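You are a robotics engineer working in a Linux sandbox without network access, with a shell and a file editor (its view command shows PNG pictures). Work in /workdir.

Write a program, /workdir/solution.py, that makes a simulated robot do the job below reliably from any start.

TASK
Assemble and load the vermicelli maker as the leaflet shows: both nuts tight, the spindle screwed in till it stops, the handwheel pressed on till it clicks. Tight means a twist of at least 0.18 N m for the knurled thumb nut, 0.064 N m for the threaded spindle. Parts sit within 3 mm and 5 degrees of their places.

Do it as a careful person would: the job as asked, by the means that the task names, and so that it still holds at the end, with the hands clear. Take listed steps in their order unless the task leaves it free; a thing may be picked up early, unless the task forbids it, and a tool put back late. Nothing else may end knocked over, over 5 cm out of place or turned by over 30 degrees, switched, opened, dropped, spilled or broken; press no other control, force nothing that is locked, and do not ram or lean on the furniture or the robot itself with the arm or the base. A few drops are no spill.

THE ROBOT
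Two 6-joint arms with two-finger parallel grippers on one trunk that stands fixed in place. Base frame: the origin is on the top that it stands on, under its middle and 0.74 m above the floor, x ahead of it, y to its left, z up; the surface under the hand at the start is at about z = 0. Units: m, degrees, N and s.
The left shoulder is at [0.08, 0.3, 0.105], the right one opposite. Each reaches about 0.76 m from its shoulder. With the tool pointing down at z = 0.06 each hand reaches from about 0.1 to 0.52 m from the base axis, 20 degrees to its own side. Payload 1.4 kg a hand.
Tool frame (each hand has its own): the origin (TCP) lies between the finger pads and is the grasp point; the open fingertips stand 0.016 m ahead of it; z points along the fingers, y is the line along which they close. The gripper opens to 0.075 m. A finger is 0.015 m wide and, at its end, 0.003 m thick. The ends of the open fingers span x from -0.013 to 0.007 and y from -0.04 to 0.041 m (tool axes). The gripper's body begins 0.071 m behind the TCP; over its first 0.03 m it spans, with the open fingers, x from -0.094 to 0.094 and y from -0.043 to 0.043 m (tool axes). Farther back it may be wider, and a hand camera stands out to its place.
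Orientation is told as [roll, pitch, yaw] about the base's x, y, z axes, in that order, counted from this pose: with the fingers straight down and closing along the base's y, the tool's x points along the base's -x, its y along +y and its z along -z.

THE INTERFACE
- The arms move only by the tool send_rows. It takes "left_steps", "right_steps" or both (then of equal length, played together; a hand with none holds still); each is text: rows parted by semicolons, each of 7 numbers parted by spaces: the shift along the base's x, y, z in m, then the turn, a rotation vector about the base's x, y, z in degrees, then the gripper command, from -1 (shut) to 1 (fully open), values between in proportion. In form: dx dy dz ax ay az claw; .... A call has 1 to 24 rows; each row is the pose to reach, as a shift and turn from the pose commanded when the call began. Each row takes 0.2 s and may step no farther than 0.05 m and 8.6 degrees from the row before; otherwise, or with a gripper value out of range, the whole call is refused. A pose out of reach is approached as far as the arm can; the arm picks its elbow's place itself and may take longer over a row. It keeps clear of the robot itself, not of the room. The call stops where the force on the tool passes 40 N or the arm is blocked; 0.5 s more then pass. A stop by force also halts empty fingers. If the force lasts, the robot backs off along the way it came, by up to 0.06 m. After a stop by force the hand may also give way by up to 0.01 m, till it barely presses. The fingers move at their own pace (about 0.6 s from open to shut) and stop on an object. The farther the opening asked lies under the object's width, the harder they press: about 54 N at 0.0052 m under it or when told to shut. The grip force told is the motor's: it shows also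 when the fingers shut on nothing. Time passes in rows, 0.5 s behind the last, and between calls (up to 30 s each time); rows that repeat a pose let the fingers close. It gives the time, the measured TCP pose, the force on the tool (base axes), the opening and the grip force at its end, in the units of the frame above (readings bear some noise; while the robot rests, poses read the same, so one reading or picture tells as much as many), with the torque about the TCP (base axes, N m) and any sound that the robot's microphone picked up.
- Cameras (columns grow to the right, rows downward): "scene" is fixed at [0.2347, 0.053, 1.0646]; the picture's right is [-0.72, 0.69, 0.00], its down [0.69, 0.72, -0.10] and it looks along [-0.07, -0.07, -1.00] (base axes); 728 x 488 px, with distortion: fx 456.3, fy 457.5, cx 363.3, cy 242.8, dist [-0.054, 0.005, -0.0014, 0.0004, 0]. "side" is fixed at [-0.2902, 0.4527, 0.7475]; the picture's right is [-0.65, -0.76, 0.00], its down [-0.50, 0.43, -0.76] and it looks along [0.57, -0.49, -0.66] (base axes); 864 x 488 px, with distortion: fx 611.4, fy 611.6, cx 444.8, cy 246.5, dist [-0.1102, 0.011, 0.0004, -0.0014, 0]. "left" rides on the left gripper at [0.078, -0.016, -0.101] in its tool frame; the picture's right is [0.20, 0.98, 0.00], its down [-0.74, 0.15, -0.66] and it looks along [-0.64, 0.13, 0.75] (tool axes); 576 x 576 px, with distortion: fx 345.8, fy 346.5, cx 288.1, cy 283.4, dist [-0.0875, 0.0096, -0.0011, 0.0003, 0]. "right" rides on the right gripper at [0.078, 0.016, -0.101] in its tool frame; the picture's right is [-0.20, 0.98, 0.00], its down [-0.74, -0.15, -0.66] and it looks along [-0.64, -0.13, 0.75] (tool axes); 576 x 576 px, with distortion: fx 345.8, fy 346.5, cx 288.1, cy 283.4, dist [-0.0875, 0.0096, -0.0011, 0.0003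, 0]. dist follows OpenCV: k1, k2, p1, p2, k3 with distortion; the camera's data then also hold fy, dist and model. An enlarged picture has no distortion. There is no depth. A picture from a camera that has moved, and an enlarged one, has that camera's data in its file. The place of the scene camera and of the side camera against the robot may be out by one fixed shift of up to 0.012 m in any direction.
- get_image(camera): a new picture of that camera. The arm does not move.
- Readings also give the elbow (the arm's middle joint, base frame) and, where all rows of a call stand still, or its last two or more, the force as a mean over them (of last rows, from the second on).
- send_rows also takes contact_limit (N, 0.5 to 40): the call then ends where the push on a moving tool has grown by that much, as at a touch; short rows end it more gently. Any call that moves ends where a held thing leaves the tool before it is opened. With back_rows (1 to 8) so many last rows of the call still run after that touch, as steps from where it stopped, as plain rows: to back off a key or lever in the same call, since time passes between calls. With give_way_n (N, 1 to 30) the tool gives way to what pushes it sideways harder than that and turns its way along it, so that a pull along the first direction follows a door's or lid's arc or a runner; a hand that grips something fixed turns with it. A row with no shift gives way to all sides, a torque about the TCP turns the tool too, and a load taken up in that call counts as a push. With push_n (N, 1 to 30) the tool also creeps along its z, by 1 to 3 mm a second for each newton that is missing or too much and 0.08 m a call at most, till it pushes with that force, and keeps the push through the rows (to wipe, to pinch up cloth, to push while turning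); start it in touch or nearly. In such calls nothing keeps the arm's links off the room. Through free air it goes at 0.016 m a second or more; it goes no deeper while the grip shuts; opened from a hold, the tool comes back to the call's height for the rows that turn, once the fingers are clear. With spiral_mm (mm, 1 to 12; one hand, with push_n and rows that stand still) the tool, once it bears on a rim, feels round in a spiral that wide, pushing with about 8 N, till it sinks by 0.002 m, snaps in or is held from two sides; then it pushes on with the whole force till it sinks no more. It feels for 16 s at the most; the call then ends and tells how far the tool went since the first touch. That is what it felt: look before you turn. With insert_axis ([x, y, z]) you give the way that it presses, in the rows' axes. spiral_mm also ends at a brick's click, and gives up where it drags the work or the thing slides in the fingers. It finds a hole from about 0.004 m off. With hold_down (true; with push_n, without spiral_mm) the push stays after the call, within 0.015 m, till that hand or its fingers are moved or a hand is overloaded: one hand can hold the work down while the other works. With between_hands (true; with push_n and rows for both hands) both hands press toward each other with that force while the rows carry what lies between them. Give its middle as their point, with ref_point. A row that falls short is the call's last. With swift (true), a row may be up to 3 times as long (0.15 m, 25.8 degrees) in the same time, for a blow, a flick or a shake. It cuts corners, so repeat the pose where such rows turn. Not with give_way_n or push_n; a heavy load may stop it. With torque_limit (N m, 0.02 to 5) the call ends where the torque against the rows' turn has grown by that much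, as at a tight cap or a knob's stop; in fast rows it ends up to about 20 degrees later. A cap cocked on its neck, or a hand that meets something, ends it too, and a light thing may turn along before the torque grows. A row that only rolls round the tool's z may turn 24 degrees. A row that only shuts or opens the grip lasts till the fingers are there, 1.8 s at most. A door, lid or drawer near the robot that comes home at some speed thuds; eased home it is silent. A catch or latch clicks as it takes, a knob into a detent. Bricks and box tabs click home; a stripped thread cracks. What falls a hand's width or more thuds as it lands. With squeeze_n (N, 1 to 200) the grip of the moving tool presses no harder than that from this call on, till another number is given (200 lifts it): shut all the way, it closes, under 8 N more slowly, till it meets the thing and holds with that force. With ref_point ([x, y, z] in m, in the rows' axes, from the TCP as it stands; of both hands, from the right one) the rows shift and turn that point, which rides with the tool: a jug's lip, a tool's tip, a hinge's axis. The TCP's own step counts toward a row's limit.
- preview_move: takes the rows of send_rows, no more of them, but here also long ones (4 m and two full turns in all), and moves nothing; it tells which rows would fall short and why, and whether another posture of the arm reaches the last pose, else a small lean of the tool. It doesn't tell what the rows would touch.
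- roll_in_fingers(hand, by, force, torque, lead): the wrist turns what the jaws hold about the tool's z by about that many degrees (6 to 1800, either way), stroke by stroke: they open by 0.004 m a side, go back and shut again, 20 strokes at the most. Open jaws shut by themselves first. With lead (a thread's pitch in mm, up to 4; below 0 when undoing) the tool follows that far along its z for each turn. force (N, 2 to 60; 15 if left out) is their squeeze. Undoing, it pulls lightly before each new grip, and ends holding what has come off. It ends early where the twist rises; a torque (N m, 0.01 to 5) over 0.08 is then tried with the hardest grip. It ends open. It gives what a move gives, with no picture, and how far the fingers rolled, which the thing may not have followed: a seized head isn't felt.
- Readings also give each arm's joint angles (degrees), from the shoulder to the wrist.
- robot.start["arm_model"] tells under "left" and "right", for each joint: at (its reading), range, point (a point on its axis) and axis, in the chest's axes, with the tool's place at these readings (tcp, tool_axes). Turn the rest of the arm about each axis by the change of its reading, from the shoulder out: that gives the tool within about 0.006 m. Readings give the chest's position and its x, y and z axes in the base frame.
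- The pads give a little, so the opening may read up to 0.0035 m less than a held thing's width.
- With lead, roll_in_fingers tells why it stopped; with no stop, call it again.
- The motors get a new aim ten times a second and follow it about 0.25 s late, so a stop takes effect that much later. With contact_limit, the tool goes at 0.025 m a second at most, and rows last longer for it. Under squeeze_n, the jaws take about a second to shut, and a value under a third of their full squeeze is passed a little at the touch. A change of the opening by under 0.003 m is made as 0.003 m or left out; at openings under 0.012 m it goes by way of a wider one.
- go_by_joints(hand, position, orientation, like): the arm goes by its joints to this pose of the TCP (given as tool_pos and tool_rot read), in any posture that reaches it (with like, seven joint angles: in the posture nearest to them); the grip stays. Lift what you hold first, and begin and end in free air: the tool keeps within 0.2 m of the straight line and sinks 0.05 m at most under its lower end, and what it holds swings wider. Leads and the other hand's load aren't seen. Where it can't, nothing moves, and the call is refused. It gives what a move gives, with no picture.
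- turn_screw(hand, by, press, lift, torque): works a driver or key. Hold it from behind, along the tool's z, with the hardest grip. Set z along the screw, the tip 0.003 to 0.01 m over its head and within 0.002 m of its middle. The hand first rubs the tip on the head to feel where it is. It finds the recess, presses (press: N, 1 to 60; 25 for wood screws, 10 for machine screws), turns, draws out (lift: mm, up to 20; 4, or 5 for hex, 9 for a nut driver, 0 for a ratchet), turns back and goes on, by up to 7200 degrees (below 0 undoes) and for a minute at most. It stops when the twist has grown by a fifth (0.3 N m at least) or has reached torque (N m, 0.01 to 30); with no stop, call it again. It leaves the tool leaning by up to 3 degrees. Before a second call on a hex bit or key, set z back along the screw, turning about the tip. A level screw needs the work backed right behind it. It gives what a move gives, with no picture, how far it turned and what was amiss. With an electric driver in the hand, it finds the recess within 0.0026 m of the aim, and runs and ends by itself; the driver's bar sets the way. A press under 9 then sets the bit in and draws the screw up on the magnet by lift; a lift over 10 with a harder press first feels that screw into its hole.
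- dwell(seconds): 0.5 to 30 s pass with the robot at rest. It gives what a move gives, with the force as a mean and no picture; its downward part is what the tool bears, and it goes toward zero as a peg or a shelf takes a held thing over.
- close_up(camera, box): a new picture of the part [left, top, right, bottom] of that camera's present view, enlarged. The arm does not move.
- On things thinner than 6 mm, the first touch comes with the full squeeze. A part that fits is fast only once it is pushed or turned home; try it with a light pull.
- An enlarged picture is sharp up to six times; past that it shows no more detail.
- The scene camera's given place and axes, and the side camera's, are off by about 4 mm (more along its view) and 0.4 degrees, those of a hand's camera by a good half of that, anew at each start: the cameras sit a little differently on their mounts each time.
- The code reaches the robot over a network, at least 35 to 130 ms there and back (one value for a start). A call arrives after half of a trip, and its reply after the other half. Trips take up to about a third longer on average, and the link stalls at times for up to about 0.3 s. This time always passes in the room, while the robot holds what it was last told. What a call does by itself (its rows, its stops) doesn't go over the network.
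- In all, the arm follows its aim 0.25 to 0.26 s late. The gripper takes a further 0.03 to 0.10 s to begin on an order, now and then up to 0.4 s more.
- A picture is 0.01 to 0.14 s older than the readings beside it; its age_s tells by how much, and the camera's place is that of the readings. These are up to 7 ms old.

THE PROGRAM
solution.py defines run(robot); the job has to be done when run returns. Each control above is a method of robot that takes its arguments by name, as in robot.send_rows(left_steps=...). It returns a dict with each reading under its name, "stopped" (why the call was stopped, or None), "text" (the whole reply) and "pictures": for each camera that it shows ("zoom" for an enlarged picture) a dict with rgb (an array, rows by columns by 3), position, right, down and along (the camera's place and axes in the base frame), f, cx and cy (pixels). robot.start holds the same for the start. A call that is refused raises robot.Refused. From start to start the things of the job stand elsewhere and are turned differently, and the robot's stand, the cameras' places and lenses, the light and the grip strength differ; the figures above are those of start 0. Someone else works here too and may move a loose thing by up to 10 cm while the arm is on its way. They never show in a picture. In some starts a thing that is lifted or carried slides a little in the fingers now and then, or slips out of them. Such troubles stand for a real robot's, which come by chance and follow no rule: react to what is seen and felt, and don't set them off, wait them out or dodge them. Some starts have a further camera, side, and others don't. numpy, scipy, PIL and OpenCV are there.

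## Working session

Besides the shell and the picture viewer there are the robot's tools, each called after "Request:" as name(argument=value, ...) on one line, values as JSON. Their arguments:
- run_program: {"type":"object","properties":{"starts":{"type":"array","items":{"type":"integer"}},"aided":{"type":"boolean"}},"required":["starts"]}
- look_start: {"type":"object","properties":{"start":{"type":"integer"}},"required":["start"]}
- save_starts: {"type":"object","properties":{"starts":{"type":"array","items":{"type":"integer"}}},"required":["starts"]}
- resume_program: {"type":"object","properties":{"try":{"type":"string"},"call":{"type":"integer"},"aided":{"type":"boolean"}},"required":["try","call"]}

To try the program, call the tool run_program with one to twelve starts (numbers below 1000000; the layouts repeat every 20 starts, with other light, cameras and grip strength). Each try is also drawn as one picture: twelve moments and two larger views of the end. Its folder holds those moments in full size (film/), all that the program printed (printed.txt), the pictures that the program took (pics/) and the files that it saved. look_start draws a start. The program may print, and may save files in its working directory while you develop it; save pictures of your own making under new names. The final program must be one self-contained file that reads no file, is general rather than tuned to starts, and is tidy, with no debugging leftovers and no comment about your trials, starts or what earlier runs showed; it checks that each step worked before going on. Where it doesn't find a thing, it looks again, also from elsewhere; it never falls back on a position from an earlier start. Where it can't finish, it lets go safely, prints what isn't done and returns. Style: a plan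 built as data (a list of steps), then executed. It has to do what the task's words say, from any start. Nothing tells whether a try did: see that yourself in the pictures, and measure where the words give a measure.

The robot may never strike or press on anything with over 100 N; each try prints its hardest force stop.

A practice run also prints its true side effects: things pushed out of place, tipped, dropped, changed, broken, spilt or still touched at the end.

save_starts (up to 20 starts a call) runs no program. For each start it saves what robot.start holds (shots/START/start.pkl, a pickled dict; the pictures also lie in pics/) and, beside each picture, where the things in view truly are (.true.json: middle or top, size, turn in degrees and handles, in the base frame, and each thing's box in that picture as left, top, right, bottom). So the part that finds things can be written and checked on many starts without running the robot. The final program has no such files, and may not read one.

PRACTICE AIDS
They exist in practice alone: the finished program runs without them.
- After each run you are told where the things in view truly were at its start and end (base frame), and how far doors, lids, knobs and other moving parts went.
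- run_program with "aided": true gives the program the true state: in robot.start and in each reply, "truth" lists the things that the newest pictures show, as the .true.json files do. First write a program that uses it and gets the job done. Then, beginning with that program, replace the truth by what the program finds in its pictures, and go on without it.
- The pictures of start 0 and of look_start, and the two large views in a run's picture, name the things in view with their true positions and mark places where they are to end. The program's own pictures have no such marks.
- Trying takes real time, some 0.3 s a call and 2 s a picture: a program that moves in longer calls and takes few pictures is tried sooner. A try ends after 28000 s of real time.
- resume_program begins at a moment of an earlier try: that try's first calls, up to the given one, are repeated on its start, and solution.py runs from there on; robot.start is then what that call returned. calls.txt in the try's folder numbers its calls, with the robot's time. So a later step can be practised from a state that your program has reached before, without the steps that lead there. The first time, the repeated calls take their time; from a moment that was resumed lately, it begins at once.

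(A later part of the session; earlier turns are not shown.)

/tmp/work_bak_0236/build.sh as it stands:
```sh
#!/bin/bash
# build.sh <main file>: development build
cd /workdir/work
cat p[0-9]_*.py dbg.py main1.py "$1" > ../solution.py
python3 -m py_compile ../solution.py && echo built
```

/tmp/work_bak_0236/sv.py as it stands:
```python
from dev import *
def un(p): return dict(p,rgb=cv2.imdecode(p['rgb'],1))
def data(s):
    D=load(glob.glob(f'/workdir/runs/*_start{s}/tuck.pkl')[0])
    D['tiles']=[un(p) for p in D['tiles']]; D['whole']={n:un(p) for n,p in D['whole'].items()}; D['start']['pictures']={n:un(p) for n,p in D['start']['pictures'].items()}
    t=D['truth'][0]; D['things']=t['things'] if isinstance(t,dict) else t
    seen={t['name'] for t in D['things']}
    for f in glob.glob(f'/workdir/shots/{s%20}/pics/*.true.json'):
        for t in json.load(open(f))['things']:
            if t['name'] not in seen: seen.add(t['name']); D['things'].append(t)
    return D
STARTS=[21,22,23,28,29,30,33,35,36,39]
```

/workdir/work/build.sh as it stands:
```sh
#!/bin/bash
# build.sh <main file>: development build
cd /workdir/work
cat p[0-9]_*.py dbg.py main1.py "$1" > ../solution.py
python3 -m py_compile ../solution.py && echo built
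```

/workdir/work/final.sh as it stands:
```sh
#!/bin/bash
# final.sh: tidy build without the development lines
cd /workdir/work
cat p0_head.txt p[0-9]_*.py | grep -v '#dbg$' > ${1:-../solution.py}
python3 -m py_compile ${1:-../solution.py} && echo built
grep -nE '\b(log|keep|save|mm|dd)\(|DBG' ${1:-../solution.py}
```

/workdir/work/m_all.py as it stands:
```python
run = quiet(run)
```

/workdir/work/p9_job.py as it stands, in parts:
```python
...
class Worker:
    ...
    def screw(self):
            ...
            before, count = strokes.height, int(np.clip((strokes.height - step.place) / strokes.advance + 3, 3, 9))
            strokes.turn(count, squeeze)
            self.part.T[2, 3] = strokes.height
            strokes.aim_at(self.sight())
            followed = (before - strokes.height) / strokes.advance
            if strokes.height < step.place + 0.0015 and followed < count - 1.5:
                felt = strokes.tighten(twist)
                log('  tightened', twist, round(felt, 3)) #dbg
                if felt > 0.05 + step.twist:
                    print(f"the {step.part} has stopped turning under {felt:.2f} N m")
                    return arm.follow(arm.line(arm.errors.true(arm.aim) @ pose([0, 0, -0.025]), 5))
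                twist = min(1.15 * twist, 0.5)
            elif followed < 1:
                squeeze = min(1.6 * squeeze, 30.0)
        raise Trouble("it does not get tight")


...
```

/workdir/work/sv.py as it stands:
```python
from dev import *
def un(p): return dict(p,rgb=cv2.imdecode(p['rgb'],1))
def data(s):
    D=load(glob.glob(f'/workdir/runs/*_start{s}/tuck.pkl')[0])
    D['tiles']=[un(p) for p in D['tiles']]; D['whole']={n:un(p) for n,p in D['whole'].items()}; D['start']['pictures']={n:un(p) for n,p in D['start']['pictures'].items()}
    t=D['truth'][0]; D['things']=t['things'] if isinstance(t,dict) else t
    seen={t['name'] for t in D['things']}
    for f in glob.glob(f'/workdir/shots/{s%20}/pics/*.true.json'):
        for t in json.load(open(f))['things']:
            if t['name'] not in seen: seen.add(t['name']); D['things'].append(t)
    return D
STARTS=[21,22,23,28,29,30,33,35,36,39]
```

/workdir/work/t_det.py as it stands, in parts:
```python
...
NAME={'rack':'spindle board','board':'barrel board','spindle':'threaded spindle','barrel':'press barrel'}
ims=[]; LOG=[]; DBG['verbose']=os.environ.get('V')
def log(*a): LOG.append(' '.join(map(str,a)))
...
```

```bash
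cd /workdir/work; sed -i 's/if felt > 0.05 + step.twist:/if felt > 0.1 + step.twist:/' p9_job.py; ./final.sh /tmp/new_solution.py; diff /tmp/new_solution.py solution_030.txt; python3 /tmp/unused.py /tmp/new_solution.py; nproc; (time python3 t_det.py) 2>&1 | tail -20
```

```text
built
1232c1232
<     "nut": Look("tan", 0.02, 0.3, (14, 32, 50), (45, 90, 180)),
---
>     "nut": Look("tan", 0.02, 0.3, (14, 32, 50), (90, 180)),
2396c2396
<                 if felt > 0.1 + step.twist:
---
>                 if felt > 0.05 + step.twist:
attrs never read []
longest line 130 lines >130: 0
2
21 40 s 9 missing [] n 21 dough 0.68 e[0, 0, 0] t90/90 | die 0.56 e[-1, 1, 0] t14/12
22 36 s 9 missing [] n 17 leaflet 0.00 e[14, -3, 0] t0/0 | nut 0.92 e[2, 4, 6] t13/10 | dough 0.70 e[1, 3, 0] t91/89
23 31 s 9 missing [] n 16 
28 47 s 9 missing [] n 19 die 0.61 e[0, 1, 1] t15/13
29 35 s 9 missing [] n 18 
30 29 s 8 missing [] n 16 die 0.96 e[1, 0, 4] t8/0 | dough 0.69 e[0, 1, 0] t1/0
33 30 s 9 missing [] n 16 
35 32 s 9 missing [] n 18 die 0.92 e[-1, 1, 4] t8/0 | dough 0.67 e[-2, 1, 1] t91/90
36 34 s 9 missing [] n 19 nut 0.73 e[4, 6, 1] t46/33
39 31 s 9 missing [] n 17 crossbar 0.92 e[-4, -1, 8] t1/0

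real	5m48.419s
user	6m2.557s
sys	0m2.399s
```

```bash
cd /workdir/work; sed -n 278,548p p9_job.py
```

```text
class Worker:
    """Carries out one step with whichever arm suits it; the other arm watches."""

    ATTEMPTS = 10

    def __init__(self, survey, step):
        self.survey, self.cell, self.step = survey, survey.cell, step
        self.planner, self.shape = Planner(survey.cell, step), SHAPES[step.kind]
        self.arm = self.part = self.hold = self.grip = self.last_seen = None
        self.over_stand = self.entered = False
        self.clicks, self.posts = self.cell.clicks, []

    def carry_out(self):
        """Do the step; when something goes wrong, go on from wherever the part then is."""
        for attempt in range(self.ATTEMPTS):
            try:
                if attempt:
                    self.recover()
                return getattr(self, self.step.action)()
            except Trouble as trouble:
                print(f"{self.step}: {trouble}")
                log('TROUBLE', trouble) #dbg
        raise Trouble(f"{self.ATTEMPTS} attempts failed")

    @property
    def holding(self):
        return self.arm is not None and self.arm.load is not None

    @property
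    def clicked(self):
        return self.cell.clicks > self.clicks

    def recover(self):
        """Get both arms into free room. A part that has entered its opening is left there."""
        cell, arm = self.cell, self.arm
        cell.note(cell.robot.dwell(seconds=1.0))
        if self.holding and (self.entered or arm.empty):
            arm.load = None
        if self.holding:
            self.see_load()
        if self.entered and self.part not in cell.loose.values():
            self.part.T = cell.stand @ self.part.T
            cell.add_loose(self.part)
        if arm:
            with contextlib.suppress(Trouble):
                cell.other(arm).back_off()
            with contextlib.suppress(Trouble):
                self.withdraw()
        for arm in cell.arms:
            with contextlib.suppress(Trouble):
                arm.back_off()
        self.survey.find_stand()

    def withdraw(self):
        """Draw the empty hand back from the part, or the held part up from the mouth."""
        arm = self.arm
        if not self.holding:
            self.last_seen = arm.T[:3, 3] if self.last_seen is None else self.last_seen
            arm.grip(max(arm.opening, self.grip.opening(NARROW)))
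            arm.draw_back(0.03)
        elif np.hypot(*(self.carried[:2, 3] - self.planner.centre[:2])) < 0.02:
            self.rise()

    # ------------------------------------------------ picking up and setting down

    @property
    def look(self):
        """The part's shape as it shows now: the fingers flatten a soft one."""
        if self.holding and self.grip.soft:
            return Squashed(self.shape, self.arm.held[1, :3], np.clip((self.arm.gap + 0.0007) / self.grip.width, 0.7, 1.0))
        return self.shape

    def gripped(self):
        return not self.arm.empty and -0.25 * self.grip.width - 0.001 < self.arm.gap - self.grip.width < 0.004

    def see_part(self, search):
        """Fit the lying part in a new picture of the working hand."""
        cell, part = self.cell, self.part
        view = self.arm.eye.zoom(around(part.middle, part.radius + search + 0.005))
        blockers = cell.hands(self.arm.eye) + cell.things(without=[part], with_cloth=False)
        prior = stiffness((0.005, 0.005, 0.003), 5.0)

        def best(guesses):
            return max((fit(self.shape, T, [view], prior, blockers, coarse=2) for T in guesses), key=lambda f: f.score)

        found = best(fit(self.shape, part.T, [view], prior, blockers, share * search).T for share in (0.3, 0.6, 1.0))
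        if found.score < 0.6 and found.count > 25:
            other = best(identify(part.kind, T, view, blockers, cell.supports()).T for T in (part.T, found.T))
            need = 0.65 if angle(other.T[:3, 2], part.T[:3, 2]) > 20 else 0
            found = other if other.score > max(found.score + 0.03, need) else found
        log('  see', part.kind, round(found.score, 2), found.count, dd(found.T, part.T), 'z', mm(found.T[2, 3]), 'tilt', round(tilt(found.T), 1)); keep('see' + part.kind, self.shape, found.T, [view], blockers) #dbg
        if found.count > 25:
            if found.score < 0.45:
                self.survey.disproved.append(cell.loose.pop(part.name))
                raise Trouble("it is not where it was")
            part.T, part.eye = found.T, self.arm.eye

    def see_load(self):
        """Fit the held part in the picture of its own hand. Gives whether it was found there, or is hidden from the camera."""
        arm = self.arm
        T = arm.T @ arm.held
        view = arm.eye.zoom(around(apply(T, self.shape.middle), self.part.radius + 0.012))
        blockers = self.cell.hands(arm.eye, without=arm.load) + self.cell.things(with_cloth=False)
        prior = stiffness((0.003, 0.001, 0.003), (2.0, 8.0, 2.0), arm.T)
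        found = fit_in_depth(self.look, T, [view], prior, blockers, view.eye, (-0.005, 0, 0.005))
        if found.score < 0.6 and found.count > 25:
            guesses = [turned(T @ pose([0, 0, -drop]), by * arm.T[:3, 1], apply(arm.T, PAD))
                       for drop in (0, 0.006, 0.012) for by in range(-90, 91, 15)]
            slid = [fit(self.look, guess, [view], prior, blockers, 0.008) for guess in guesses]
            found = max([found] + [f for f in slid if f.count > 0.6 * found.count], key=lambda f: f.score + 0.08 * (f is found))
        log('  load', self.part.kind, round(found.score, 2), found.count, dd(inv(arm.T) @ found.T, arm.held), 'gap', mm(arm.gap)); keep('load' + self.part.kind, self.look, found.T, [view], blockers) #dbg
        if found.score > 0.4 and found.count > 25:
            arm.held = inv(arm.T) @ found.T
        return found.score > 0.4 or found.count <= 25

    def sits_well(self):
        """Whether the part is in the fingers much as it was taken."""
        if self.arm.empty:
            raise Trouble("it slipped out of the fingers")
        seen = self.see_load()
        slid = apply(inv(self.arm.held), PAD)[2] - self.grip.pads
        swung = angle(self.arm.held[:3, 2], self.hold.tool[2, :3])
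        log('  sits', mm(slid), round(swung)) #dbg
        return seen and self.gripped() and slid < 0.009 and swung < 15

    def suits(self, search, allowance):
        """Look at the lying part. Gives whether the hold still suits it, with so much less room than planned."""
        self.see_part(search)
        obstacles = self.cell.obstacles(self.arm, [self.part], with_arm=False)
        worth = self.planner.picking(self.arm, self.grip, self.part.T, self.hold.tool, obstacles)
        log('  worth', mm(self.hold.worth), mm(worth)) #dbg
        return worth > min(self.hold.worth, 0.012) - allowance

    def take(self, hold):
        """Go to the part, look at it from far and near, and pick it up unless it needs another hold."""
        cell, arm, part = self.cell, hold.arm, self.part
        self.hold, self.arm, self.grip, part.T = hold, arm, hold.grip, hold.T
        cell.tuck(cell.other(arm))
        arm.grip(self.grip.opening(WIDE))
        over = (arm.reach(hold.T @ hold.tool @ pose([0, 0, -back])) for back in (0.1, 0.08, 0.06, 0.045))
        arm.travel(next((q for q in over if q is not None), None))
        if self.suits(0.016, 0.003):
            arm.glide(part.T @ hold.tool @ pose([0, 0, -0.035]))
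            if self.suits(0.007, 0.007):
                self.pick_up(part.T @ hold.tool)

    def close_fingers(self):
        """Grip the part. On a soft one the fingers start afresh until they squash it enough to hold it."""
        arm, grip = self.arm, self.grip
        for attempt in range(8):
            if attempt:
                arm.grip(grip.opening(0.004 + 0.0007 * attempt))
            arm.grip(0.0, squeeze_n=SOFT_SQUEEZE + 0.2 * attempt if grip.soft else FULL_SQUEEZE)
            arm.follow([arm.aim] * 3)
            log('  gap', mm(arm.gap), arm.reading[arm.side + '_grasp_force']) #dbg
            if not grip.soft or arm.gap < 0.875 * grip.width:
                break

    def pick_up(self, tool):
        arm, part, grip = self.arm, self.part, self.grip
        arm.settle(tool @ pose([0, 0, -0.025]), within=0.002)
        arm.ease(arm.line(tool, 14))
        log('  at', dd(arm.T, tool)) #dbg
        self.close_fingers()
        if not self.gripped():
            arm.grip(grip.opening(WIDE))
            arm.glide(tool @ pose([0, 0, -0.04]))
            raise Trouble("the fingers missed it")
        arm.load, arm.held, self.last_seen = self.cell.loose.pop(part.name), inv(self.hold.tool), None
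        in_holder = part.kind == "spindle" and tilt(part.T) < 20
        arm.follow(arm.line(shifted(tool, 0.045 * part.T[:3, 2] if in_holder else 0.035 * UP), 8))

    def set_down(self):
        """Put the held part on a free spot, as nearly upright as the arm can, and let it settle in a loose grip."""
        arm = self.arm
        place = self.planner.laying(arm, self.grip, arm.held)
        if place is None:
            raise Trouble("no room to set it down")
        arm.travel(arm.reach(shifted(place @ inv(arm.held), 0.03 * UP)))
        arm.settle(shifted(place @ inv(arm.held), 0.015 * UP), within=0.002)
        arm.ease(arm.pressing(arm.line(place @ inv(arm.held), 12), 0.5))
        log('  set down', dd(arm.T @ arm.held, place), round(tilt(place))) #dbg
        self.part.T, self.part.eye, arm.load = levelled(place, place[:3, 3]) if tilt(place) < 30 else place, None, None
        self.cell.add_loose(self.part)
        self.over_stand, self.last_seen = False, self.part.middle
        with contextlib.suppress(Trouble):
            arm.follow([arm.aim] * 6, squeeze_n=LOOSE_SQUEEZE)
        arm.grip(self.grip.opening(WIDE), squeeze_n=LOOSE_SQUEEZE)
        arm.glide(arm.T @ pose([0, 0, -0.04]))
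        arm.back_off()
        if tilt(place) >= 30:
            self.cell.tuck(arm)
            self.cell.forget(self.part)

    def locate(self):
        """Make sure that a part of this step's kind is known, and that the other parts still lie where they did."""
        cell, survey, kind = self.cell, self.survey, self.step.kind
        if self.over_stand:
            self.search_stand()
        self.over_stand = self.entered = False
        if self.step.part in cell.mounted:
            return
        if survey.review() or kind in survey.missing():
            survey.look_over()
        if not cell.lying(kind):
            survey.search(kind, self.last_seen)
        if not cell.lying(kind):
            raise Trouble("it can't be found")

    def fetch(self):
        """Take the part so that it can be put in. One that lies badly, or slides in the fingers, is first stood up."""
        cell, planner, direct = self.cell, self.planner, True
        for _ in range(8):
            if self.holding:
                if self.sits_well() and direct and planner.placing(self.arm, self.grip, self.arm.held)[0] > 0.002:
                    return
                self.set_down()
            self.locate()
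            if self.step.part in cell.mounted:
                return
            self.part = min(cell.lying(self.step.kind), key=lambda t: tilt(t.T))
            self.last_seen = self.part.middle if self.last_seen is None else self.last_seen
            direct = planner.direct_hold(self.part)
            hold = direct or planner.turning_hold(self.part)
            if hold is None:
                self.survey.disproved.append(cell.loose.pop(self.part.name))
                raise Trouble("no way to take it")
            self.take(hold)
        raise Trouble("it can't be taken the right way")

    # ------------------------------------------------ watching the work at the stand

    def post_watcher(self, joints):
        """Bring the other hand's camera to where it sees the mouth from another side, clear of these postures.

        Places from which an attempt has been watched already count for less.
        """
        cell, arm, watcher = self.cell, self.arm, self.cell.other(self.arm)
        target, corners = apply(cell.stand, self.planner.centre), cell.stand_corners()
        obstacles = Group(cell.things() + [piece for q in [arm.q, *joints] for piece in arm.body(q, berth=Arm.BERTH)])
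        hiding = Group(cell.things(without=[self.part]) + arm.body(joints[0]))
        wanted, near = target + HOVER * UP + self.shape.edges(UP, 0.008)[0], around(target, 0.04)
        own_ray = apply(arm.errors.true(joints[0]), arm.mount[:3, 3]) - target

        def worth(option):
            q, camera = option
            tool = watcher.errors.true(q)
            apart = np.sin(np.radians(angle((camera - target) * (1, 1, 0), own_ray * (1, 1, 0))))
            fingers = hand_shape(75, watcher.mirror, False).hides(apply(inv(tool), near), watcher.mount[:3, 3], 0.0)
            in_picture = watcher.eye.first.inside(watcher.eye.pixels(corners, tool @ watcher.mount))
            return (0.6 * apart + 0.3 * in_picture.mean() - hiding.hides(wanted, camera, 0.001).mean() - fingers.mean()
                    - 2 * abs(np.linalg.norm(camera - target) - 0.26) + 10 * comfort(watcher, [q])
                    - 0.2 * sum(np.abs(q - post).max() < 12 for post in self.posts))

        options = sorted(cell.viewpoints(watcher, target, (0.22, 0.26, 0.3, 0.34), (20, 32, 44)), key=worth, reverse=True)
        q = next((q for need in (0.03, 0.018) for q, _ in options if watcher.clearance(q, obstacles) > need), None)
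        if q is None:
            raise Trouble("no place to watch from")
        self.posts.append(q)
        watcher.grip(FULL_OPENING)
        watcher.travel(q)

    def go_over(self, height):
        """Bring the working hand up to so high over its hovering pose, and post the watching one."""
        over = (self.arm.reach(shifted(self.cell.stand @ self.hover, share * height * UP)) for share in (1.0, 0.5, 0.0))
        self.cell.tuck(self.cell.other(self.arm))
        self.over_stand = True
        self.arm.travel(next((q for q in over if q is not None), None))
        self.post_watcher([self.arm.q])

    def pictures(self, wide):
```

```bash
cd /workdir/work; (python3 t_det.py 36 | grep -E '^36|nut') & (sed 's/^ims=\[\]; LOG=\[\]/LOOKS["nut"].fallen=(90,180)\nims=[]; LOG=[]/; s/a\.png/b.png/' t_det.py > /tmp/t_det_old.py; cp /tmp/t_det_old.py t_det_old.py; python3 t_det_old.py 36 | grep -E '^36|nut' | sed 's/^/OLD /'); wait; grep -n "16" all.txt | head
```

```text
OLD 36 37 s 9 missing [] n 19 nut 0.57 e[0, 0, 0] t1/33
OLD   option nut 0.92 41 [ 310.8 -329.9   16.2] 1 2.5
OLD   option nut 0.57 40 [ 473.1 -104.5   10.8] 1 3.0
OLD   option nut 0.55 18 [ 346.5 -286.5   45.9] 1 29.9
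OLD   option nut 0.0 8 [ 362.1 -296.1   46. ] 0 30.0
36 48 s 9 missing [] n 19 nut 0.73 e[4, 6, 1] t46/33
  option nut 0.92 41 [ 310.8 -329.9   16.2] 1 2.5
  option nut 0.73 42 [477.8 -99.4  12.1] 46 0.1
  option nut 0.62 18 [ 350.  -286.    49.1] 44 28.7
  option nut 0.0 8 [ 362.1 -296.1   46. ] 0 30.0
3:   brass noodle die [0.139, 0.166, 0.016] [0.057, 0.057, 0.018] 49.0 15
4:   knurled thumb nut [0.176, -0.351, 0.016] [0.028, 0.028, 0.016] -153.0 0
5:   knurled thumb nut [0.379, -0.375, 0.016] [0.028, 0.028, 0.016] 40.0 0
8:   press crossbar [0.373, -0.268, 0.022] [0.15, 0.028, 0.016] 59.0 6
15:   vermicelli maker stand [0.21, -0.105, 0.082] [0.17, 0.12, 0.163] -90.0 0
18:   barrel board [0.325, 0.165, 0.004] [0.225, 0.26, 0.008] -90.0 0
20:   knurled thumb nut [0.2, -0.177, 0.016] [0.028, 0.028, 0.016] -38.0 0
21:   knurled thumb nut [0.462, -0.177, 0.012] [0.028, 0.028, 0.016] 146.0 52
24:   press barrel [0.262, 0.125, 0.042] [0.05, 0.05, 0.068] -164.0 0
25:   press crossbar [0.427, -0.376, 0.016] [0.15, 0.028, 0.016] -178.0 0
```

```bash
cd /workdir/work; rm -f t_det_old.py; cat mock.py | head -30; ./build.sh m_all.py; (timeout 550 python3 mock.py 1 2>&1 | tail -15); ./final.sh; cmp ../solution.py /tmp/new_solution.py && echo final-in-place
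```

```text
"""Kinematic stand-in for smoke tests: python3 mock.py START"""
from t_plan import *
import dev
def main(start):
    os.makedirs('/tmp/mock',exist_ok=True); os.chdir('/tmp/mock')
    st=load(f'/workdir/shots/{start}/start.pkl'); W=world(start)
    class R:
        class Refused(Exception): pass
        def __init__(s):
            s.start=st; s.r={k:v for k,v in st.items() if k!='pictures'}; s.t=0
            s.T={h:pose(st[h+'_tool_pos'],Rotation.from_euler('xyz',st[h+'_tool_rot'],degrees=True).as_matrix()@TOOL_DOWN) for h in('left','right')}
            s.ch={h:Chain(st,h) for h in s.T}
        def send_rows(s,**k):
            text=''
            for h in s.T:
                if h+'_steps' not in k: continue
                rows=np.array([r.split() for r in k[h+'_steps'].split(';')],float); assert len(rows)<=24 and abs(rows[:,6]).max()<=1.00001
                T0=P=s.T[h]; n=3 if k.get('swift') else 1
                for r in rows:
                    T=turned(shifted(T0,r[:3]),r[3:6]); d=difference(T,P); P=T; s.t+=.2
                    assert np.linalg.norm(d[:3])<=.05*n and np.linalg.norm(d[3:])<=8.6*n,d
                s.T[h]=T; w=sys._getframe(); width=0; names=[]; arm=None
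                while w:
                    o=w.f_locals.get('self'); names.append(w.f_code.co_name)
                    if type(o).__name__=='Worker' and o.grip: width=o.grip.width*(.85 if o.grip.soft else 1)
                    w=w.f_back
                if names[3]=='press' or 'press' in names[:4]: text='heard: click' if 'linspace' and s.t%3<1 else ''
                if 'press' not in names[:4]:
                    s.r[h+'_tool_pos']=list(T[:3,3]); s.r[h+'_tool_rot']=list(Rotation.from_matrix(T[:3,:3]@TOOL_DOWN).as_euler('xyz',degrees=True))
                    q=s.ch[h].solve(T)[0]; s.r[h+'_joint angles']=[q[0],q[1],0,*q[2:]]
built
done: screw the right nut
STEP lay left nut
done: lay the left nut
STEP screw left nut
the left nut has stopped turning under 0.40 N m
done: screw the left nut
STEP lay spindle
done: lay the spindle
STEP screw spindle
the spindle has stopped turning under 0.40 N m
done: screw the spindle
STEP press handwheel
done: press the handwheel
the vermicelli maker is assembled and loaded
sim time 982 cpu 116
built
final-in-place
```

Request:
run_program(starts=[164,165,167,169,170,175,176,179,180,182,183,201])

```text
start 164: the program ran to its end; ended at 1706 s after 737 calls; force stops 0; side effects: none; picture: runs/031_start164/film.png
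truly, at the start (base frame, m): brass noodle die middle [0.479, 0.255, 0.014], turned 147.0 degrees; press barrel middle [0.237, 0.105, 0.042], turned 44.0 degrees; roll of rice dough middle [0.346, 0.192, 0.037], turned 141.0 degrees; press piston middle [0.41, 0.08, 0.02], turned -97.0 degrees; press crossbar middle [0.421, -0.188, 0.019], turned -89.0 degrees; knurled thumb nut middle [0.432, -0.365, 0.016], turned 96.0 degrees; knurled thumb nut middle [0.238, -0.244, 0.016], turned 69.0 degrees; threaded spindle middle [0.32, -0.35, 0.055], turned -90.0 degrees; press handwheel middle [0.332, -0.251, 0.021], turned 14.0 degrees; spindle board middle [0.325, -0.275, 0.019], turned -90.0 degrees; pink napkin middle [0.383, 0.398, 0.019], its own corners [[0.364, 0.342, 0.001], [0.277, 0.374, 0.017], [0.333, 0.443, 0.001], [0.509, 0.348, 0.006]], 26% lying open; barrel board middle [0.329, 0.165, 0.004], turned -92.0 degrees; yellow t-shirt middle [0.391, -0.517, 0.032], its own corners (two of the hem, then the upper outer ends) [[0.289, -0.544, 0.002], [0.378, -0.559, 0.001], [0.464, -0.589, 0.003], [0.353, -0.424, 0.001]], the middle of its top edge [0.487, -0.483, 0.009], 23% lying open; vermicelli maker leaflet middle [0.579, -0.084, 0.133], turned -91.0 degrees; vermicelli maker stand middle [0.26, -0.055, 0.082], turned -90.0 degrees; red gift box left front ear middle [0.646, 0.107, -0.193], turned to -0.0 degrees (shut 90.0, open 0.0)
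truly, at the end (base frame, m): brass noodle die middle [0.26, -0.055, 0.059], turned 92.0 degrees; press barrel middle [0.261, -0.054, 0.088], turned 24.0 degrees; roll of rice dough middle [0.259, -0.053, 0.083], turned 119.0 degrees; press piston middle [0.261, -0.054, 0.124], turned -127.0 degrees; press crossbar middle [0.261, -0.054, 0.149], turned -91.0 degrees; knurled thumb nut middle [0.261, 0.003, 0.159], turned 152.0 degrees; knurled thumb nut middle [0.26, -0.113, 0.159], turned 35.0 degrees; threaded spindle middle [0.261, -0.054, 0.183], turned -21.0 degrees; press handwheel middle [0.261, -0.054, 0.23], turned 54.0 degrees; pink napkin middle [0.383, 0.398, 0.019], its own corners [[0.364, 0.342, 0.001], [0.277, 0.374, 0.017], [0.333, 0.443, 0.001], [0.509, 0.348, 0.006]], 26% lying open; spindle board middle [0.325, -0.275, 0.019], turned -90.0 degrees; yellow t-shirt middle [0.391, -0.517, 0.032], its own corners (two of the hem, then the upper outer ends) [[0.289, -0.544, 0.002], [0.378, -0.559, 0.001], [0.464, -0.589, 0.003], [0.353, -0.424, 0.001]], the middle of its top edge [0.487, -0.483, 0.009], 23% lying open; barrel board middle [0.329, 0.165, 0.004], turned -92.0 degrees; vermicelli maker stand middle [0.26, -0.055, 0.082], turned -90.0 degrees
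truly, parts that move: red gift box left front ear turns from 90 (shut) to 0 (open) degrees: -0 at the start, -0 to -0 on the way, -0 at the end; red gift box left back ear turns from 90 (shut) to 0 (open) degrees: 0 at the start, 0 to 0 on the way, 0 at the end; red gift box left side turns from 90 (shut) to 0 (open) degrees: 0 at the start, 0 to 0 on the way, 0 at the end
done: lay the die
done: lay the barrel
done: lay the dough
done: lay the piston
done: lay the crossbar
lay the right nut: the right arm was stopped: stopped in row 10 (right hand): the held thing left the tool; the commanded pose is now the measured one
done: lay the right nut
the right nut has stopped turning under 0.30 N m
done: screw the right nut
lay the left nut: it slipped out of the fingers
done: lay the left nut
the left nut has stopped turning under 0.44 N m
done: screw the left nut
done: lay the spindle
the spindle has stopped turning under 0.32 N m
done: screw the spindle
done: press the handwheel
the vermicelli maker is assembled and loaded

start 165: the program ran to its end; ended at 1684 s after 684 calls; force stops 0; side effects: none; picture: runs/031_start165/film.png
truly, at the start (base frame, m): brass noodle die middle [0.52, 0.179, 0.015], turned -16.0 degrees; press barrel middle [0.266, 0.185, 0.042], turned -32.0 degrees; roll of rice dough middle [0.42, 0.192, 0.037], turned 92.0 degrees; press piston middle [0.265, 0.029, 0.02], turned -128.0 degrees; press crossbar middle [0.465, -0.325, 0.024], turned -90.0 degrees; knurled thumb nut middle [0.285, -0.227, 0.016], turned -118.0 degrees; knurled thumb nut middle [0.285, -0.4, 0.016], turned -90.0 degrees; threaded spindle middle [0.37, -0.4, 0.055], turned -90.0 degrees; press handwheel middle [0.36, -0.267,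 0.021], turned -90.0 degrees; pink napkin middle [0.433, 0.348, 0.019], its own corners [[0.414, 0.292, 0.001], [0.327, 0.324, 0.017], [0.383, 0.393, 0.001], [0.559, 0.298, 0.006]], 26% lying open; spindle board middle [0.375, -0.325, 0.019], turned -90.0 degrees; barrel board middle [0.381, 0.115, 0.004], turned -87.0 degrees; vermicelli maker stand middle [0.31, -0.105, 0.082], turned -90.0 degrees; yellow t-shirt middle [0.441, -0.567, 0.032], its own corners (two of the hem, then the upper outer ends) [[0.339, -0.594, 0.002], [0.428, -0.609, 0.001], [0.514, -0.639, 0.003], [0.403, -0.474, 0.001]], the middle of its top edge [0.537, -0.533, 0.009], 23% lying open; vermicelli maker leaflet middle [0.638, -0.105, 0.133], turned -90.0 degrees; upper tier board middle [0.575, -0.525, -0.191], turned -90.0 degrees
truly, at the end (base frame, m): brass noodle die middle [0.31, -0.104, 0.059], turned -76.0 degrees; press barrel middle [0.309, -0.103, 0.088], turned -76.0 degrees; roll of rice dough middle [0.311, -0.103, 0.083], turned 40.0 degrees; press piston middle [0.309, -0.103, 0.124], turned -129.0 degrees; press crossbar middle [0.309, -0.104, 0.149], turned 89.0 degrees; knurled thumb nut middle [0.31, -0.163, 0.159], turned 169.0 degrees; knurled thumb nut middle [0.31, -0.047, 0.159], turned -71.0 degrees; threaded spindle middle [0.309, -0.104, 0.183], turned -40.0 degrees; press handwheel middle [0.309, -0.104, 0.23], turned -52.0 degrees; pink napkin middle [0.433, 0.348, 0.019], its own corners [[0.414, 0.292, 0.001], [0.327, 0.324, 0.017], [0.383, 0.393, 0.001], [0.559, 0.298, 0.006]], 26% lying open; spindle board middle [0.374, -0.325, 0.019], turned -90.0 degrees; yellow t-shirt middle [0.441, -0.567, 0.032], its own corners (two of the hem, then the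 upper outer ends) [[0.339, -0.594, 0.002], [0.428, -0.609, 0.001], [0.514, -0.639, 0.003], [0.403, -0.474, 0.001]], the middle of its top edge [0.537, -0.533, 0.009], 23% lying open; barrel board middle [0.381, 0.115, 0.004], turned -87.0 degrees; vermicelli maker stand middle [0.31, -0.105, 0.082], turned -90.0 degrees
done: lay the die
done: lay the barrel
done: lay the dough
done: lay the piston
done: lay the crossbar
done: lay the right nut
the right nut has stopped turning under 0.52 N m
done: screw the right nut
done: lay the left nut
the left nut has stopped turning under 0.52 N m
done: screw the left nut
done: lay the spindle
the spindle has stopped turning under 0.30 N m
done: screw the spindle
done: press the handwheel
the vermicelli maker is assembled and loaded

start 167: the program ran to its end; ended at 3048 s after 1383 calls; force stops 0; side effects: none; picture: runs/031_start167/film.png
truly, at the start (base frame, m): brass noodle die middle [0.374, 0.128, 0.017], turned 80.0 degrees; press barrel middle [0.229, 0.259, 0.039], turned -29.0 degrees; roll of rice dough middle [0.415, 0.314, 0.037], turned 109.0 degrees; press piston middle [0.396, 0.209, 0.02], turned -18.0 degrees; press crossbar middle [0.485, -0.316, 0.016], turned -2.0 degrees; knurled thumb nut middle [0.374, -0.224, 0.016], turned 124.0 degrees; knurled thumb nut middle [0.251, -0.162, 0.016], turned -88.0 degrees; threaded spindle middle [0.37, -0.3, 0.055], turned -90.0 degrees; press handwheel middle [0.381, -0.148, 0.021], turned -91.0 degrees; spindle board middle [0.375, -0.225, 0.019], turned -90.0 degrees; barrel board middle [0.375, 0.215, 0.004], turned -90.0 degrees; pink napkin middle [0.433, 0.448, 0.019], its own corners [[0.414, 0.392, 0.001], [0.327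, 0.424, 0.017], [0.383, 0.493, 0.001], [0.559, 0.398, 0.006]], 26% lying open; yellow t-shirt middle [0.441, -0.467, 0.032], its own corners (two of the hem, then the upper outer ends) [[0.339, -0.494, 0.002], [0.428, -0.509, 0.001], [0.514, -0.539, 0.003], [0.403, -0.374, 0.001]], the middle of its top edge [0.537, -0.433, 0.009], 23% lying open; vermicelli maker stand middle [0.31, -0.005, 0.082], turned -90.0 degrees; vermicelli maker leaflet middle [0.626, 0.021, 0.133], turned -92.0 degrees; red gift box inner wall middle [0.58, 0.209, -0.193], turned to -0.0 degrees (shut 90.0, open 0.0)
truly, at the end (base frame, m): brass noodle die middle [0.309, -0.005, 0.059], turned 63.0 degrees; press barrel middle [0.31, -0.005, 0.088], turned -143.0 degrees; roll of rice dough middle [0.31, -0.004, 0.083], turned 59.0 degrees; press piston middle [0.31, -0.006, 0.124], turned -57.0 degrees; press crossbar middle [0.274, -0.478, 0.014], turned -46.0 degrees; knurled thumb nut middle [0.374, -0.224, 0.016], turned 124.0 degrees; knurled thumb nut middle [0.251, -0.162, 0.016], turned -88.0 degrees; threaded spindle middle [0.37, -0.3, 0.055], turned -90.0 degrees; press handwheel middle [0.381, -0.148, 0.021], turned -91.0 degrees; barrel board middle [0.375, 0.215, 0.004], turned -90.0 degrees; pink napkin middle [0.433, 0.448, 0.019], its own corners [[0.414, 0.392, 0.001], [0.327, 0.424, 0.017], [0.383, 0.493, 0.001], [0.559, 0.398, 0.006]], 26% lying open; yellow t-shirt middle [0.441, -0.467, 0.032], its own corners (two of the hem, then the upper outer ends) [[0.339, -0.495, 0.002], [0.428, -0.509, 0.001], [0.514, -0.539, 0.003], [0.403, -0.374, 0.001]], the middle of its top edge [0.537, -0.433, 0.009], 23% lying open; spindle board middle [0.375, -0.225, 0.019],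 turned -90.0 degrees; vermicelli maker stand middle [0.31, -0.005, 0.082], turned -90.0 degrees
truly, parts that move: red gift box inner wall turns from 90 (shut) to 0 (open) degrees: -0 at the start, -0 to -0 on the way, -0 at the end; red gift box lid flap turns from 90 (shut) to 0 (open) degrees: 0 at the start, 0 to 0 on the way, 0 at the end; red gift box front wall turns from 90 (shut) to 0 (open) degrees: -0 at the start, -0 to -0 on the way, -0 at the end; red gift box wall top turns from 90 (shut) to 0 (open) degrees: -0 at the start, -0 to -0 on the way, -0 at the end; red gift box back wall turns from 90 (shut) to 0 (open) degrees: -0 at the start, -0 to -0 on the way, -0 at the end; red gift box lid turns from 90 (shut) to 0 (open) degrees: -0 at the start, -0 to -0 on the way, -0 at the end
done: lay the die
done: lay the barrel
done: lay the dough
done: lay the piston
lay the crossbar: the right arm was stopped: stopped in row 6 (right hand): the held thing left the tool; the commanded pose is now the measured one
lay the crossbar: no way to take it
lay the crossbar: no way to take it
lay the crossbar: no way to take it
lay the crossbar: no way to take it
lay the crossbar: it can't be found
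lay the crossbar: it can't be found
lay the crossbar: no way to take it
lay the crossbar: no way to take it
lay the crossbar: it can't be found
stopped: 10 attempts failed. Not done: lay the crossbar, lay the right nut, screw the right nut, lay the left nut, screw the left nut, lay the spindle, screw the spindle, press the handwheel

start 169: the program ran to its end; ended at 1627 s after 668 calls; force stops 0; side effects: none; picture: runs/031_start169/film.png
truly, at the start (base frame, m): brass noodle die middle [0.335, 0.24, 0.017], turned -80.0 degrees; press barrel middle [0.423, 0.395, 0.039], turned 12.0 degrees; roll of rice dough middle [0.283, 0.437, 0.021], turned -3.0 degrees; press piston middle [0.513, 0.315, 0.017], turned 83.0 degrees; press crossbar middle [0.465, -0.175, 0.024], turned -90.0 degrees; knurled thumb nut middle [0.283, -0.118, 0.016], turned 162.0 degrees; knurled thumb nut middle [0.424, -0.238, 0.016], turned -178.0 degrees; threaded spindle middle [0.37, -0.25, 0.055], turned -90.0 degrees; press handwheel middle [0.371, -0.149, 0.021], turned 76.0 degrees; barrel board middle [0.375, 0.265, 0.004], turned -90.0 degrees; yellow t-shirt middle [0.441, -0.417, 0.032], its own corners (two of the hem, then the upper outer ends) [[0.339, -0.444, 0.002], [0.428, -0.459, 0.001], [0.514, -0.489, 0.003], [0.403, -0.324, 0.001]], the middle of its top edge [0.537, -0.383, 0.009], 23% lying open; spindle board middle [0.375, -0.175, 0.019], turned -90.0 degrees; pink napkin middle [0.433, 0.498, 0.019], its own corners [[0.414, 0.442, 0.001], [0.327, 0.474, 0.017], [0.383, 0.543, 0.001], [0.559, 0.448, 0.006]], 26% lying open; vermicelli maker stand middle [0.31, 0.045, 0.082], turned -90.0 degrees; vermicelli maker leaflet middle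 [0.625, 0.058, 0.133], turned -91.0 degrees
truly, at the end (base frame, m): brass noodle die middle [0.31, 0.044, 0.059], turned -118.0 degrees; press barrel middle [0.31, 0.045, 0.088], turned -82.0 degrees; roll of rice dough middle [0.309, 0.045, 0.083], turned 48.0 degrees; press piston middle [0.31, 0.044, 0.124], turned -5.0 degrees; press crossbar middle [0.31, 0.045, 0.149], turned -90.0 degrees; knurled thumb nut middle [0.31, 0.103, 0.159], turned 148.0 degrees; knurled thumb nut middle [0.31, -0.013, 0.159], turned -148.0 degrees; threaded spindle middle [0.31, 0.045, 0.183], turned -50.0 degrees; press handwheel middle [0.31, 0.045, 0.23], turned 105.0 degrees; barrel board middle [0.375, 0.265, 0.004], turned -90.0 degrees; yellow t-shirt middle [0.441, -0.417, 0.032], its own corners (two of the hem, then the upper outer ends) [[0.339, -0.444, 0.002], [0.428, -0.459, 0.001], [0.514, -0.489, 0.003], [0.403, -0.324, 0.001]], the middle of its top edge [0.537, -0.383, 0.009], 23% lying open; pink napkin middle [0.433, 0.498, 0.019], its own corners [[0.414, 0.442, 0.001], [0.327, 0.474, 0.017], [0.383, 0.543, 0.001], [0.559, 0.448, 0.006]], 26% lying open; spindle board middle [0.374, -0.175, 0.019], turned -90.0 degrees; vermicelli maker stand middle [0.31, 0.045, 0.082], turned -90.0 degrees
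done: lay the die
done: lay the barrel
lay the dough: the left hand can't reach that far
done: lay the dough
done: lay the piston
done: lay the crossbar
done: lay the right nut
the right nut has stopped turning under 0.50 N m
done: screw the right nut
done: lay the left nut
the left nut has stopped turning under 0.38 N m
done: screw the left nut
done: lay the spindle
the spindle has stopped turning under 0.31 N m
done: screw the spindle
done: press the handwheel
the vermicelli maker is assembled and loaded

start 170: the program ran to its end; ended at 1582 s after 644 calls; force stops 0; side effects: none; picture: runs/031_start170/film.png
truly, at the start (base frame, m): brass noodle die middle [0.462, 0.02, 0.017], turned -44.0 degrees; press barrel middle [0.264, 0.159, 0.042], turned 75.0 degrees; roll of rice dough middle [0.389, 0.159, 0.037], turned 149.0 degrees; press piston middle [0.455, 0.098, 0.02], turned 5.0 degrees; press crossbar middle [0.51, -0.378, 0.015], turned 11.0 degrees; knurled thumb nut middle [0.507, -0.241, 0.012], turned -105.0 degrees; knurled thumb nut middle [0.271, -0.231, 0.016], turned 135.0 degrees; threaded spindle middle [0.368, -0.398, 0.055], turned -89.0 degrees; press handwheel middle [0.34, -0.321, 0.021], turned -88.0 degrees; pink napkin middle [0.433, 0.348, 0.019], its own corners [[0.414, 0.292, 0.001], [0.327, 0.324, 0.017], [0.383, 0.393, 0.001], [0.559, 0.298, 0.006]], 26% lying open; spindle board middle [0.371, -0.323, 0.019], turned -89.0 degrees; barrel board middle [0.375, 0.115, 0.004], turned -90.0 degrees; vermicelli maker stand middle [0.31, -0.105, 0.082], turned -90.0 degrees; vermicelli maker leaflet middle [0.633, -0.124, 0.133], turned -90.0 degrees; yellow t-shirt middle [0.441, -0.567, 0.032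], its own corners (two of the hem, then the upper outer ends) [[0.339, -0.594, 0.002], [0.428, -0.609, 0.001], [0.514, -0.639, 0.003], [0.403, -0.474, 0.001]], the middle of its top edge [0.537, -0.533, 0.009], 23% lying open
truly, at the end (base frame, m): brass noodle die middle [0.309, -0.105, 0.059], turned -101.0 degrees; press barrel middle [0.309, -0.106, 0.088], turned 31.0 degrees; roll of rice dough middle [0.309, -0.105, 0.083], turned 122.0 degrees; press piston middle [0.309, -0.106, 0.124], turned -25.0 degrees; press crossbar middle [0.31, -0.106, 0.149], turned 91.0 degrees; knurled thumb nut middle [0.31, -0.047, 0.159], turned -126.0 degrees; knurled thumb nut middle [0.31, -0.163, 0.159], turned 82.0 degrees; threaded spindle middle [0.31, -0.106, 0.183], turned -37.0 degrees; press handwheel middle [0.31, -0.106, 0.23], turned -47.0 degrees; pink napkin middle [0.433, 0.348, 0.019], its own corners [[0.414, 0.292, 0.001], [0.327, 0.324, 0.017], [0.383, 0.393, 0.001], [0.559, 0.298, 0.006]], 26% lying open; spindle board middle [0.37, -0.322, 0.019], turned -89.0 degrees; yellow t-shirt middle [0.441, -0.567, 0.032], its own corners (two of the hem, then the upper outer ends) [[0.339, -0.594, 0.002], [0.428, -0.609, 0.001], [0.514, -0.639, 0.003], [0.403, -0.474, 0.001]], the middle of its top edge [0.537, -0.533, 0.009], 23% lying open; barrel board middle [0.375, 0.115, 0.004], turned -90.0 degrees; vermicelli maker stand middle [0.31, -0.105, 0.082], turned -90.0 degrees
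done: lay the die
done: lay the barrel
done: lay the dough
done: lay the piston
done: lay the crossbar
done: lay the right nut
the right nut has stopped turning under 0.45 N m
done: screw the right nut
done: lay the left nut
the left nut has stopped turning under 0.44 N m
done: screw the left nut
done: lay the spindle
the spindle has stopped turning under 0.23 N m
done: screw the spindle
done: press the handwheel
the vermicelli maker is assembled and loaded

start 175: the program ran to its end; ended at 1542 s after 624 calls; force stops 0; side effects: none; picture: runs/031_start175/film.png
truly, at the start (base frame, m): brass noodle die middle [0.276, 0.175, 0.017], turned -18.0 degrees; press barrel middle [0.382, 0.306, 0.042], turned -9.0 degrees; roll of rice dough middle [0.49, 0.047, 0.021], turned -178.0 degrees; press piston middle [0.405, 0.209, 0.02], turned -166.0 degrees; press crossbar middle [0.452, -0.134, 0.019], turned 108.0 degrees; knurled thumb nut middle [0.298, -0.312, 0.016], turned -43.0 degrees; knurled thumb nut middle [0.236, -0.182, 0.011], turned 57.0 degrees; threaded spindle middle [0.373, -0.297, 0.055], turned -89.0 degrees; press handwheel middle [0.361, -0.164, 0.021], turned -89.0 degrees; spindle board middle [0.377, -0.222, 0.019], turned -89.0 degrees; barrel board middle [0.375, 0.215, 0.004], turned -90.0 degrees; pink napkin middle [0.433, 0.448, 0.019], its own corners [[0.414, 0.392, 0.001], [0.327, 0.424, 0.017], [0.383, 0.493, 0.001], [0.559, 0.398, 0.006]], 26% lying open; yellow t-shirt middle [0.441, -0.467, 0.032], its own corners (two of the hem, then the upper outer ends) [[0.339, -0.494, 0.002], [0.428, -0.509, 0.001], [0.514, -0.539, 0.003], [0.403, -0.374, 0.001]], the middle of its top edge [0.537, -0.433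, 0.009], 23% lying open; vermicelli maker stand middle [0.31, -0.005, 0.082], turned -90.0 degrees; vermicelli maker leaflet middle [0.625, 0.008, 0.133], turned -91.0 degrees
truly, at the end (base frame, m): brass noodle die middle [0.31, -0.004, 0.059], turned -38.0 degrees; press barrel middle [0.311, -0.005, 0.088], turned -79.0 degrees; roll of rice dough middle [0.31, -0.004, 0.083], turned 120.0 degrees; press piston middle [0.311, -0.005, 0.124], turned 154.0 degrees; press crossbar middle [0.309, -0.006, 0.149], turned 90.0 degrees; knurled thumb nut middle [0.31, -0.063, 0.159], turned -31.0 degrees; knurled thumb nut middle [0.31, 0.053, 0.159], turned -120.0 degrees; threaded spindle middle [0.309, -0.006, 0.183], turned -39.0 degrees; press handwheel middle [0.309, -0.006, 0.23], turned -70.0 degrees; pink napkin middle [0.433, 0.448, 0.019], its own corners [[0.414, 0.392, 0.001], [0.327, 0.424, 0.017], [0.383, 0.493, 0.001], [0.559, 0.398, 0.006]], 26% lying open; barrel board middle [0.375, 0.215, 0.004], turned -90.0 degrees; yellow t-shirt middle [0.441, -0.467, 0.032], its own corners (two of the hem, then the upper outer ends) [[0.339, -0.494, 0.002], [0.428, -0.509, 0.001], [0.514, -0.539, 0.003], [0.403, -0.374, 0.001]], the middle of its top edge [0.537, -0.433, 0.009], 23% lying open; spindle board middle [0.376, -0.222, 0.019], turned -90.0 degrees
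done: lay the die
done: lay the barrel
done: lay the dough
done: lay the piston
done: lay the crossbar
done: lay the right nut
the right nut has stopped turning under 0.43 N m
done: screw the right nut
done: lay the left nut
the left nut has stopped turning under 0.34 N m
done: screw the left nut
done: lay the spindle
the spindle has stopped turning under 0.26 N m
done: screw the spindle
done: press the handwheel
the vermicelli maker is assembled and loaded

start 176: the program ran to its end; ended at 1716 s after 748 calls; force stops 0; side effects: none; picture: runs/031_start176/film.png
truly, at the start (base frame, m): brass noodle die middle [0.298, 0.339, 0.015], turned -123.0 degrees; press barrel middle [0.355, 0.24, 0.042], turned -172.0 degrees; roll of rice dough middle [0.407, 0.312, 0.037], turned 14.0 degrees; press piston middle [0.502, 0.241, 0.02], turned -15.0 degrees; press crossbar middle [0.48, -0.289, 0.016], turned 4.0 degrees; knurled thumb nut middle [0.318, -0.325, 0.016], turned 67.0 degrees; knurled thumb nut middle [0.479, -0.102, 0.011], turned -56.0 degrees; threaded spindle middle [0.37, -0.3, 0.055], turned -90.0 degrees; press handwheel middle [0.381, -0.187, 0.021], turned 44.0 degrees; spindle board middle [0.375, -0.225, 0.019], turned -90.0 degrees; barrel board middle [0.375, 0.215, 0.004], turned -90.0 degrees; pink napkin middle [0.433, 0.448, 0.019], its own corners [[0.414, 0.392, 0.001], [0.327, 0.424, 0.017], [0.383, 0.493, 0.001], [0.559, 0.398, 0.006]], 26% lying open; yellow t-shirt middle [0.441, -0.467, 0.032], its own corners (two of the hem, then the upper outer ends) [[0.339, -0.494, 0.002], [0.428, -0.509, 0.001], [0.514, -0.539, 0.003], [0.403, -0.374, 0.001]], the middle of its top edge [0.537, -0.433, 0.009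], 23% lying open; vermicelli maker stand middle [0.31, -0.005, 0.082], turned -90.0 degrees; vermicelli maker leaflet middle [0.638, -0.005, 0.133], turned -90.0 degrees
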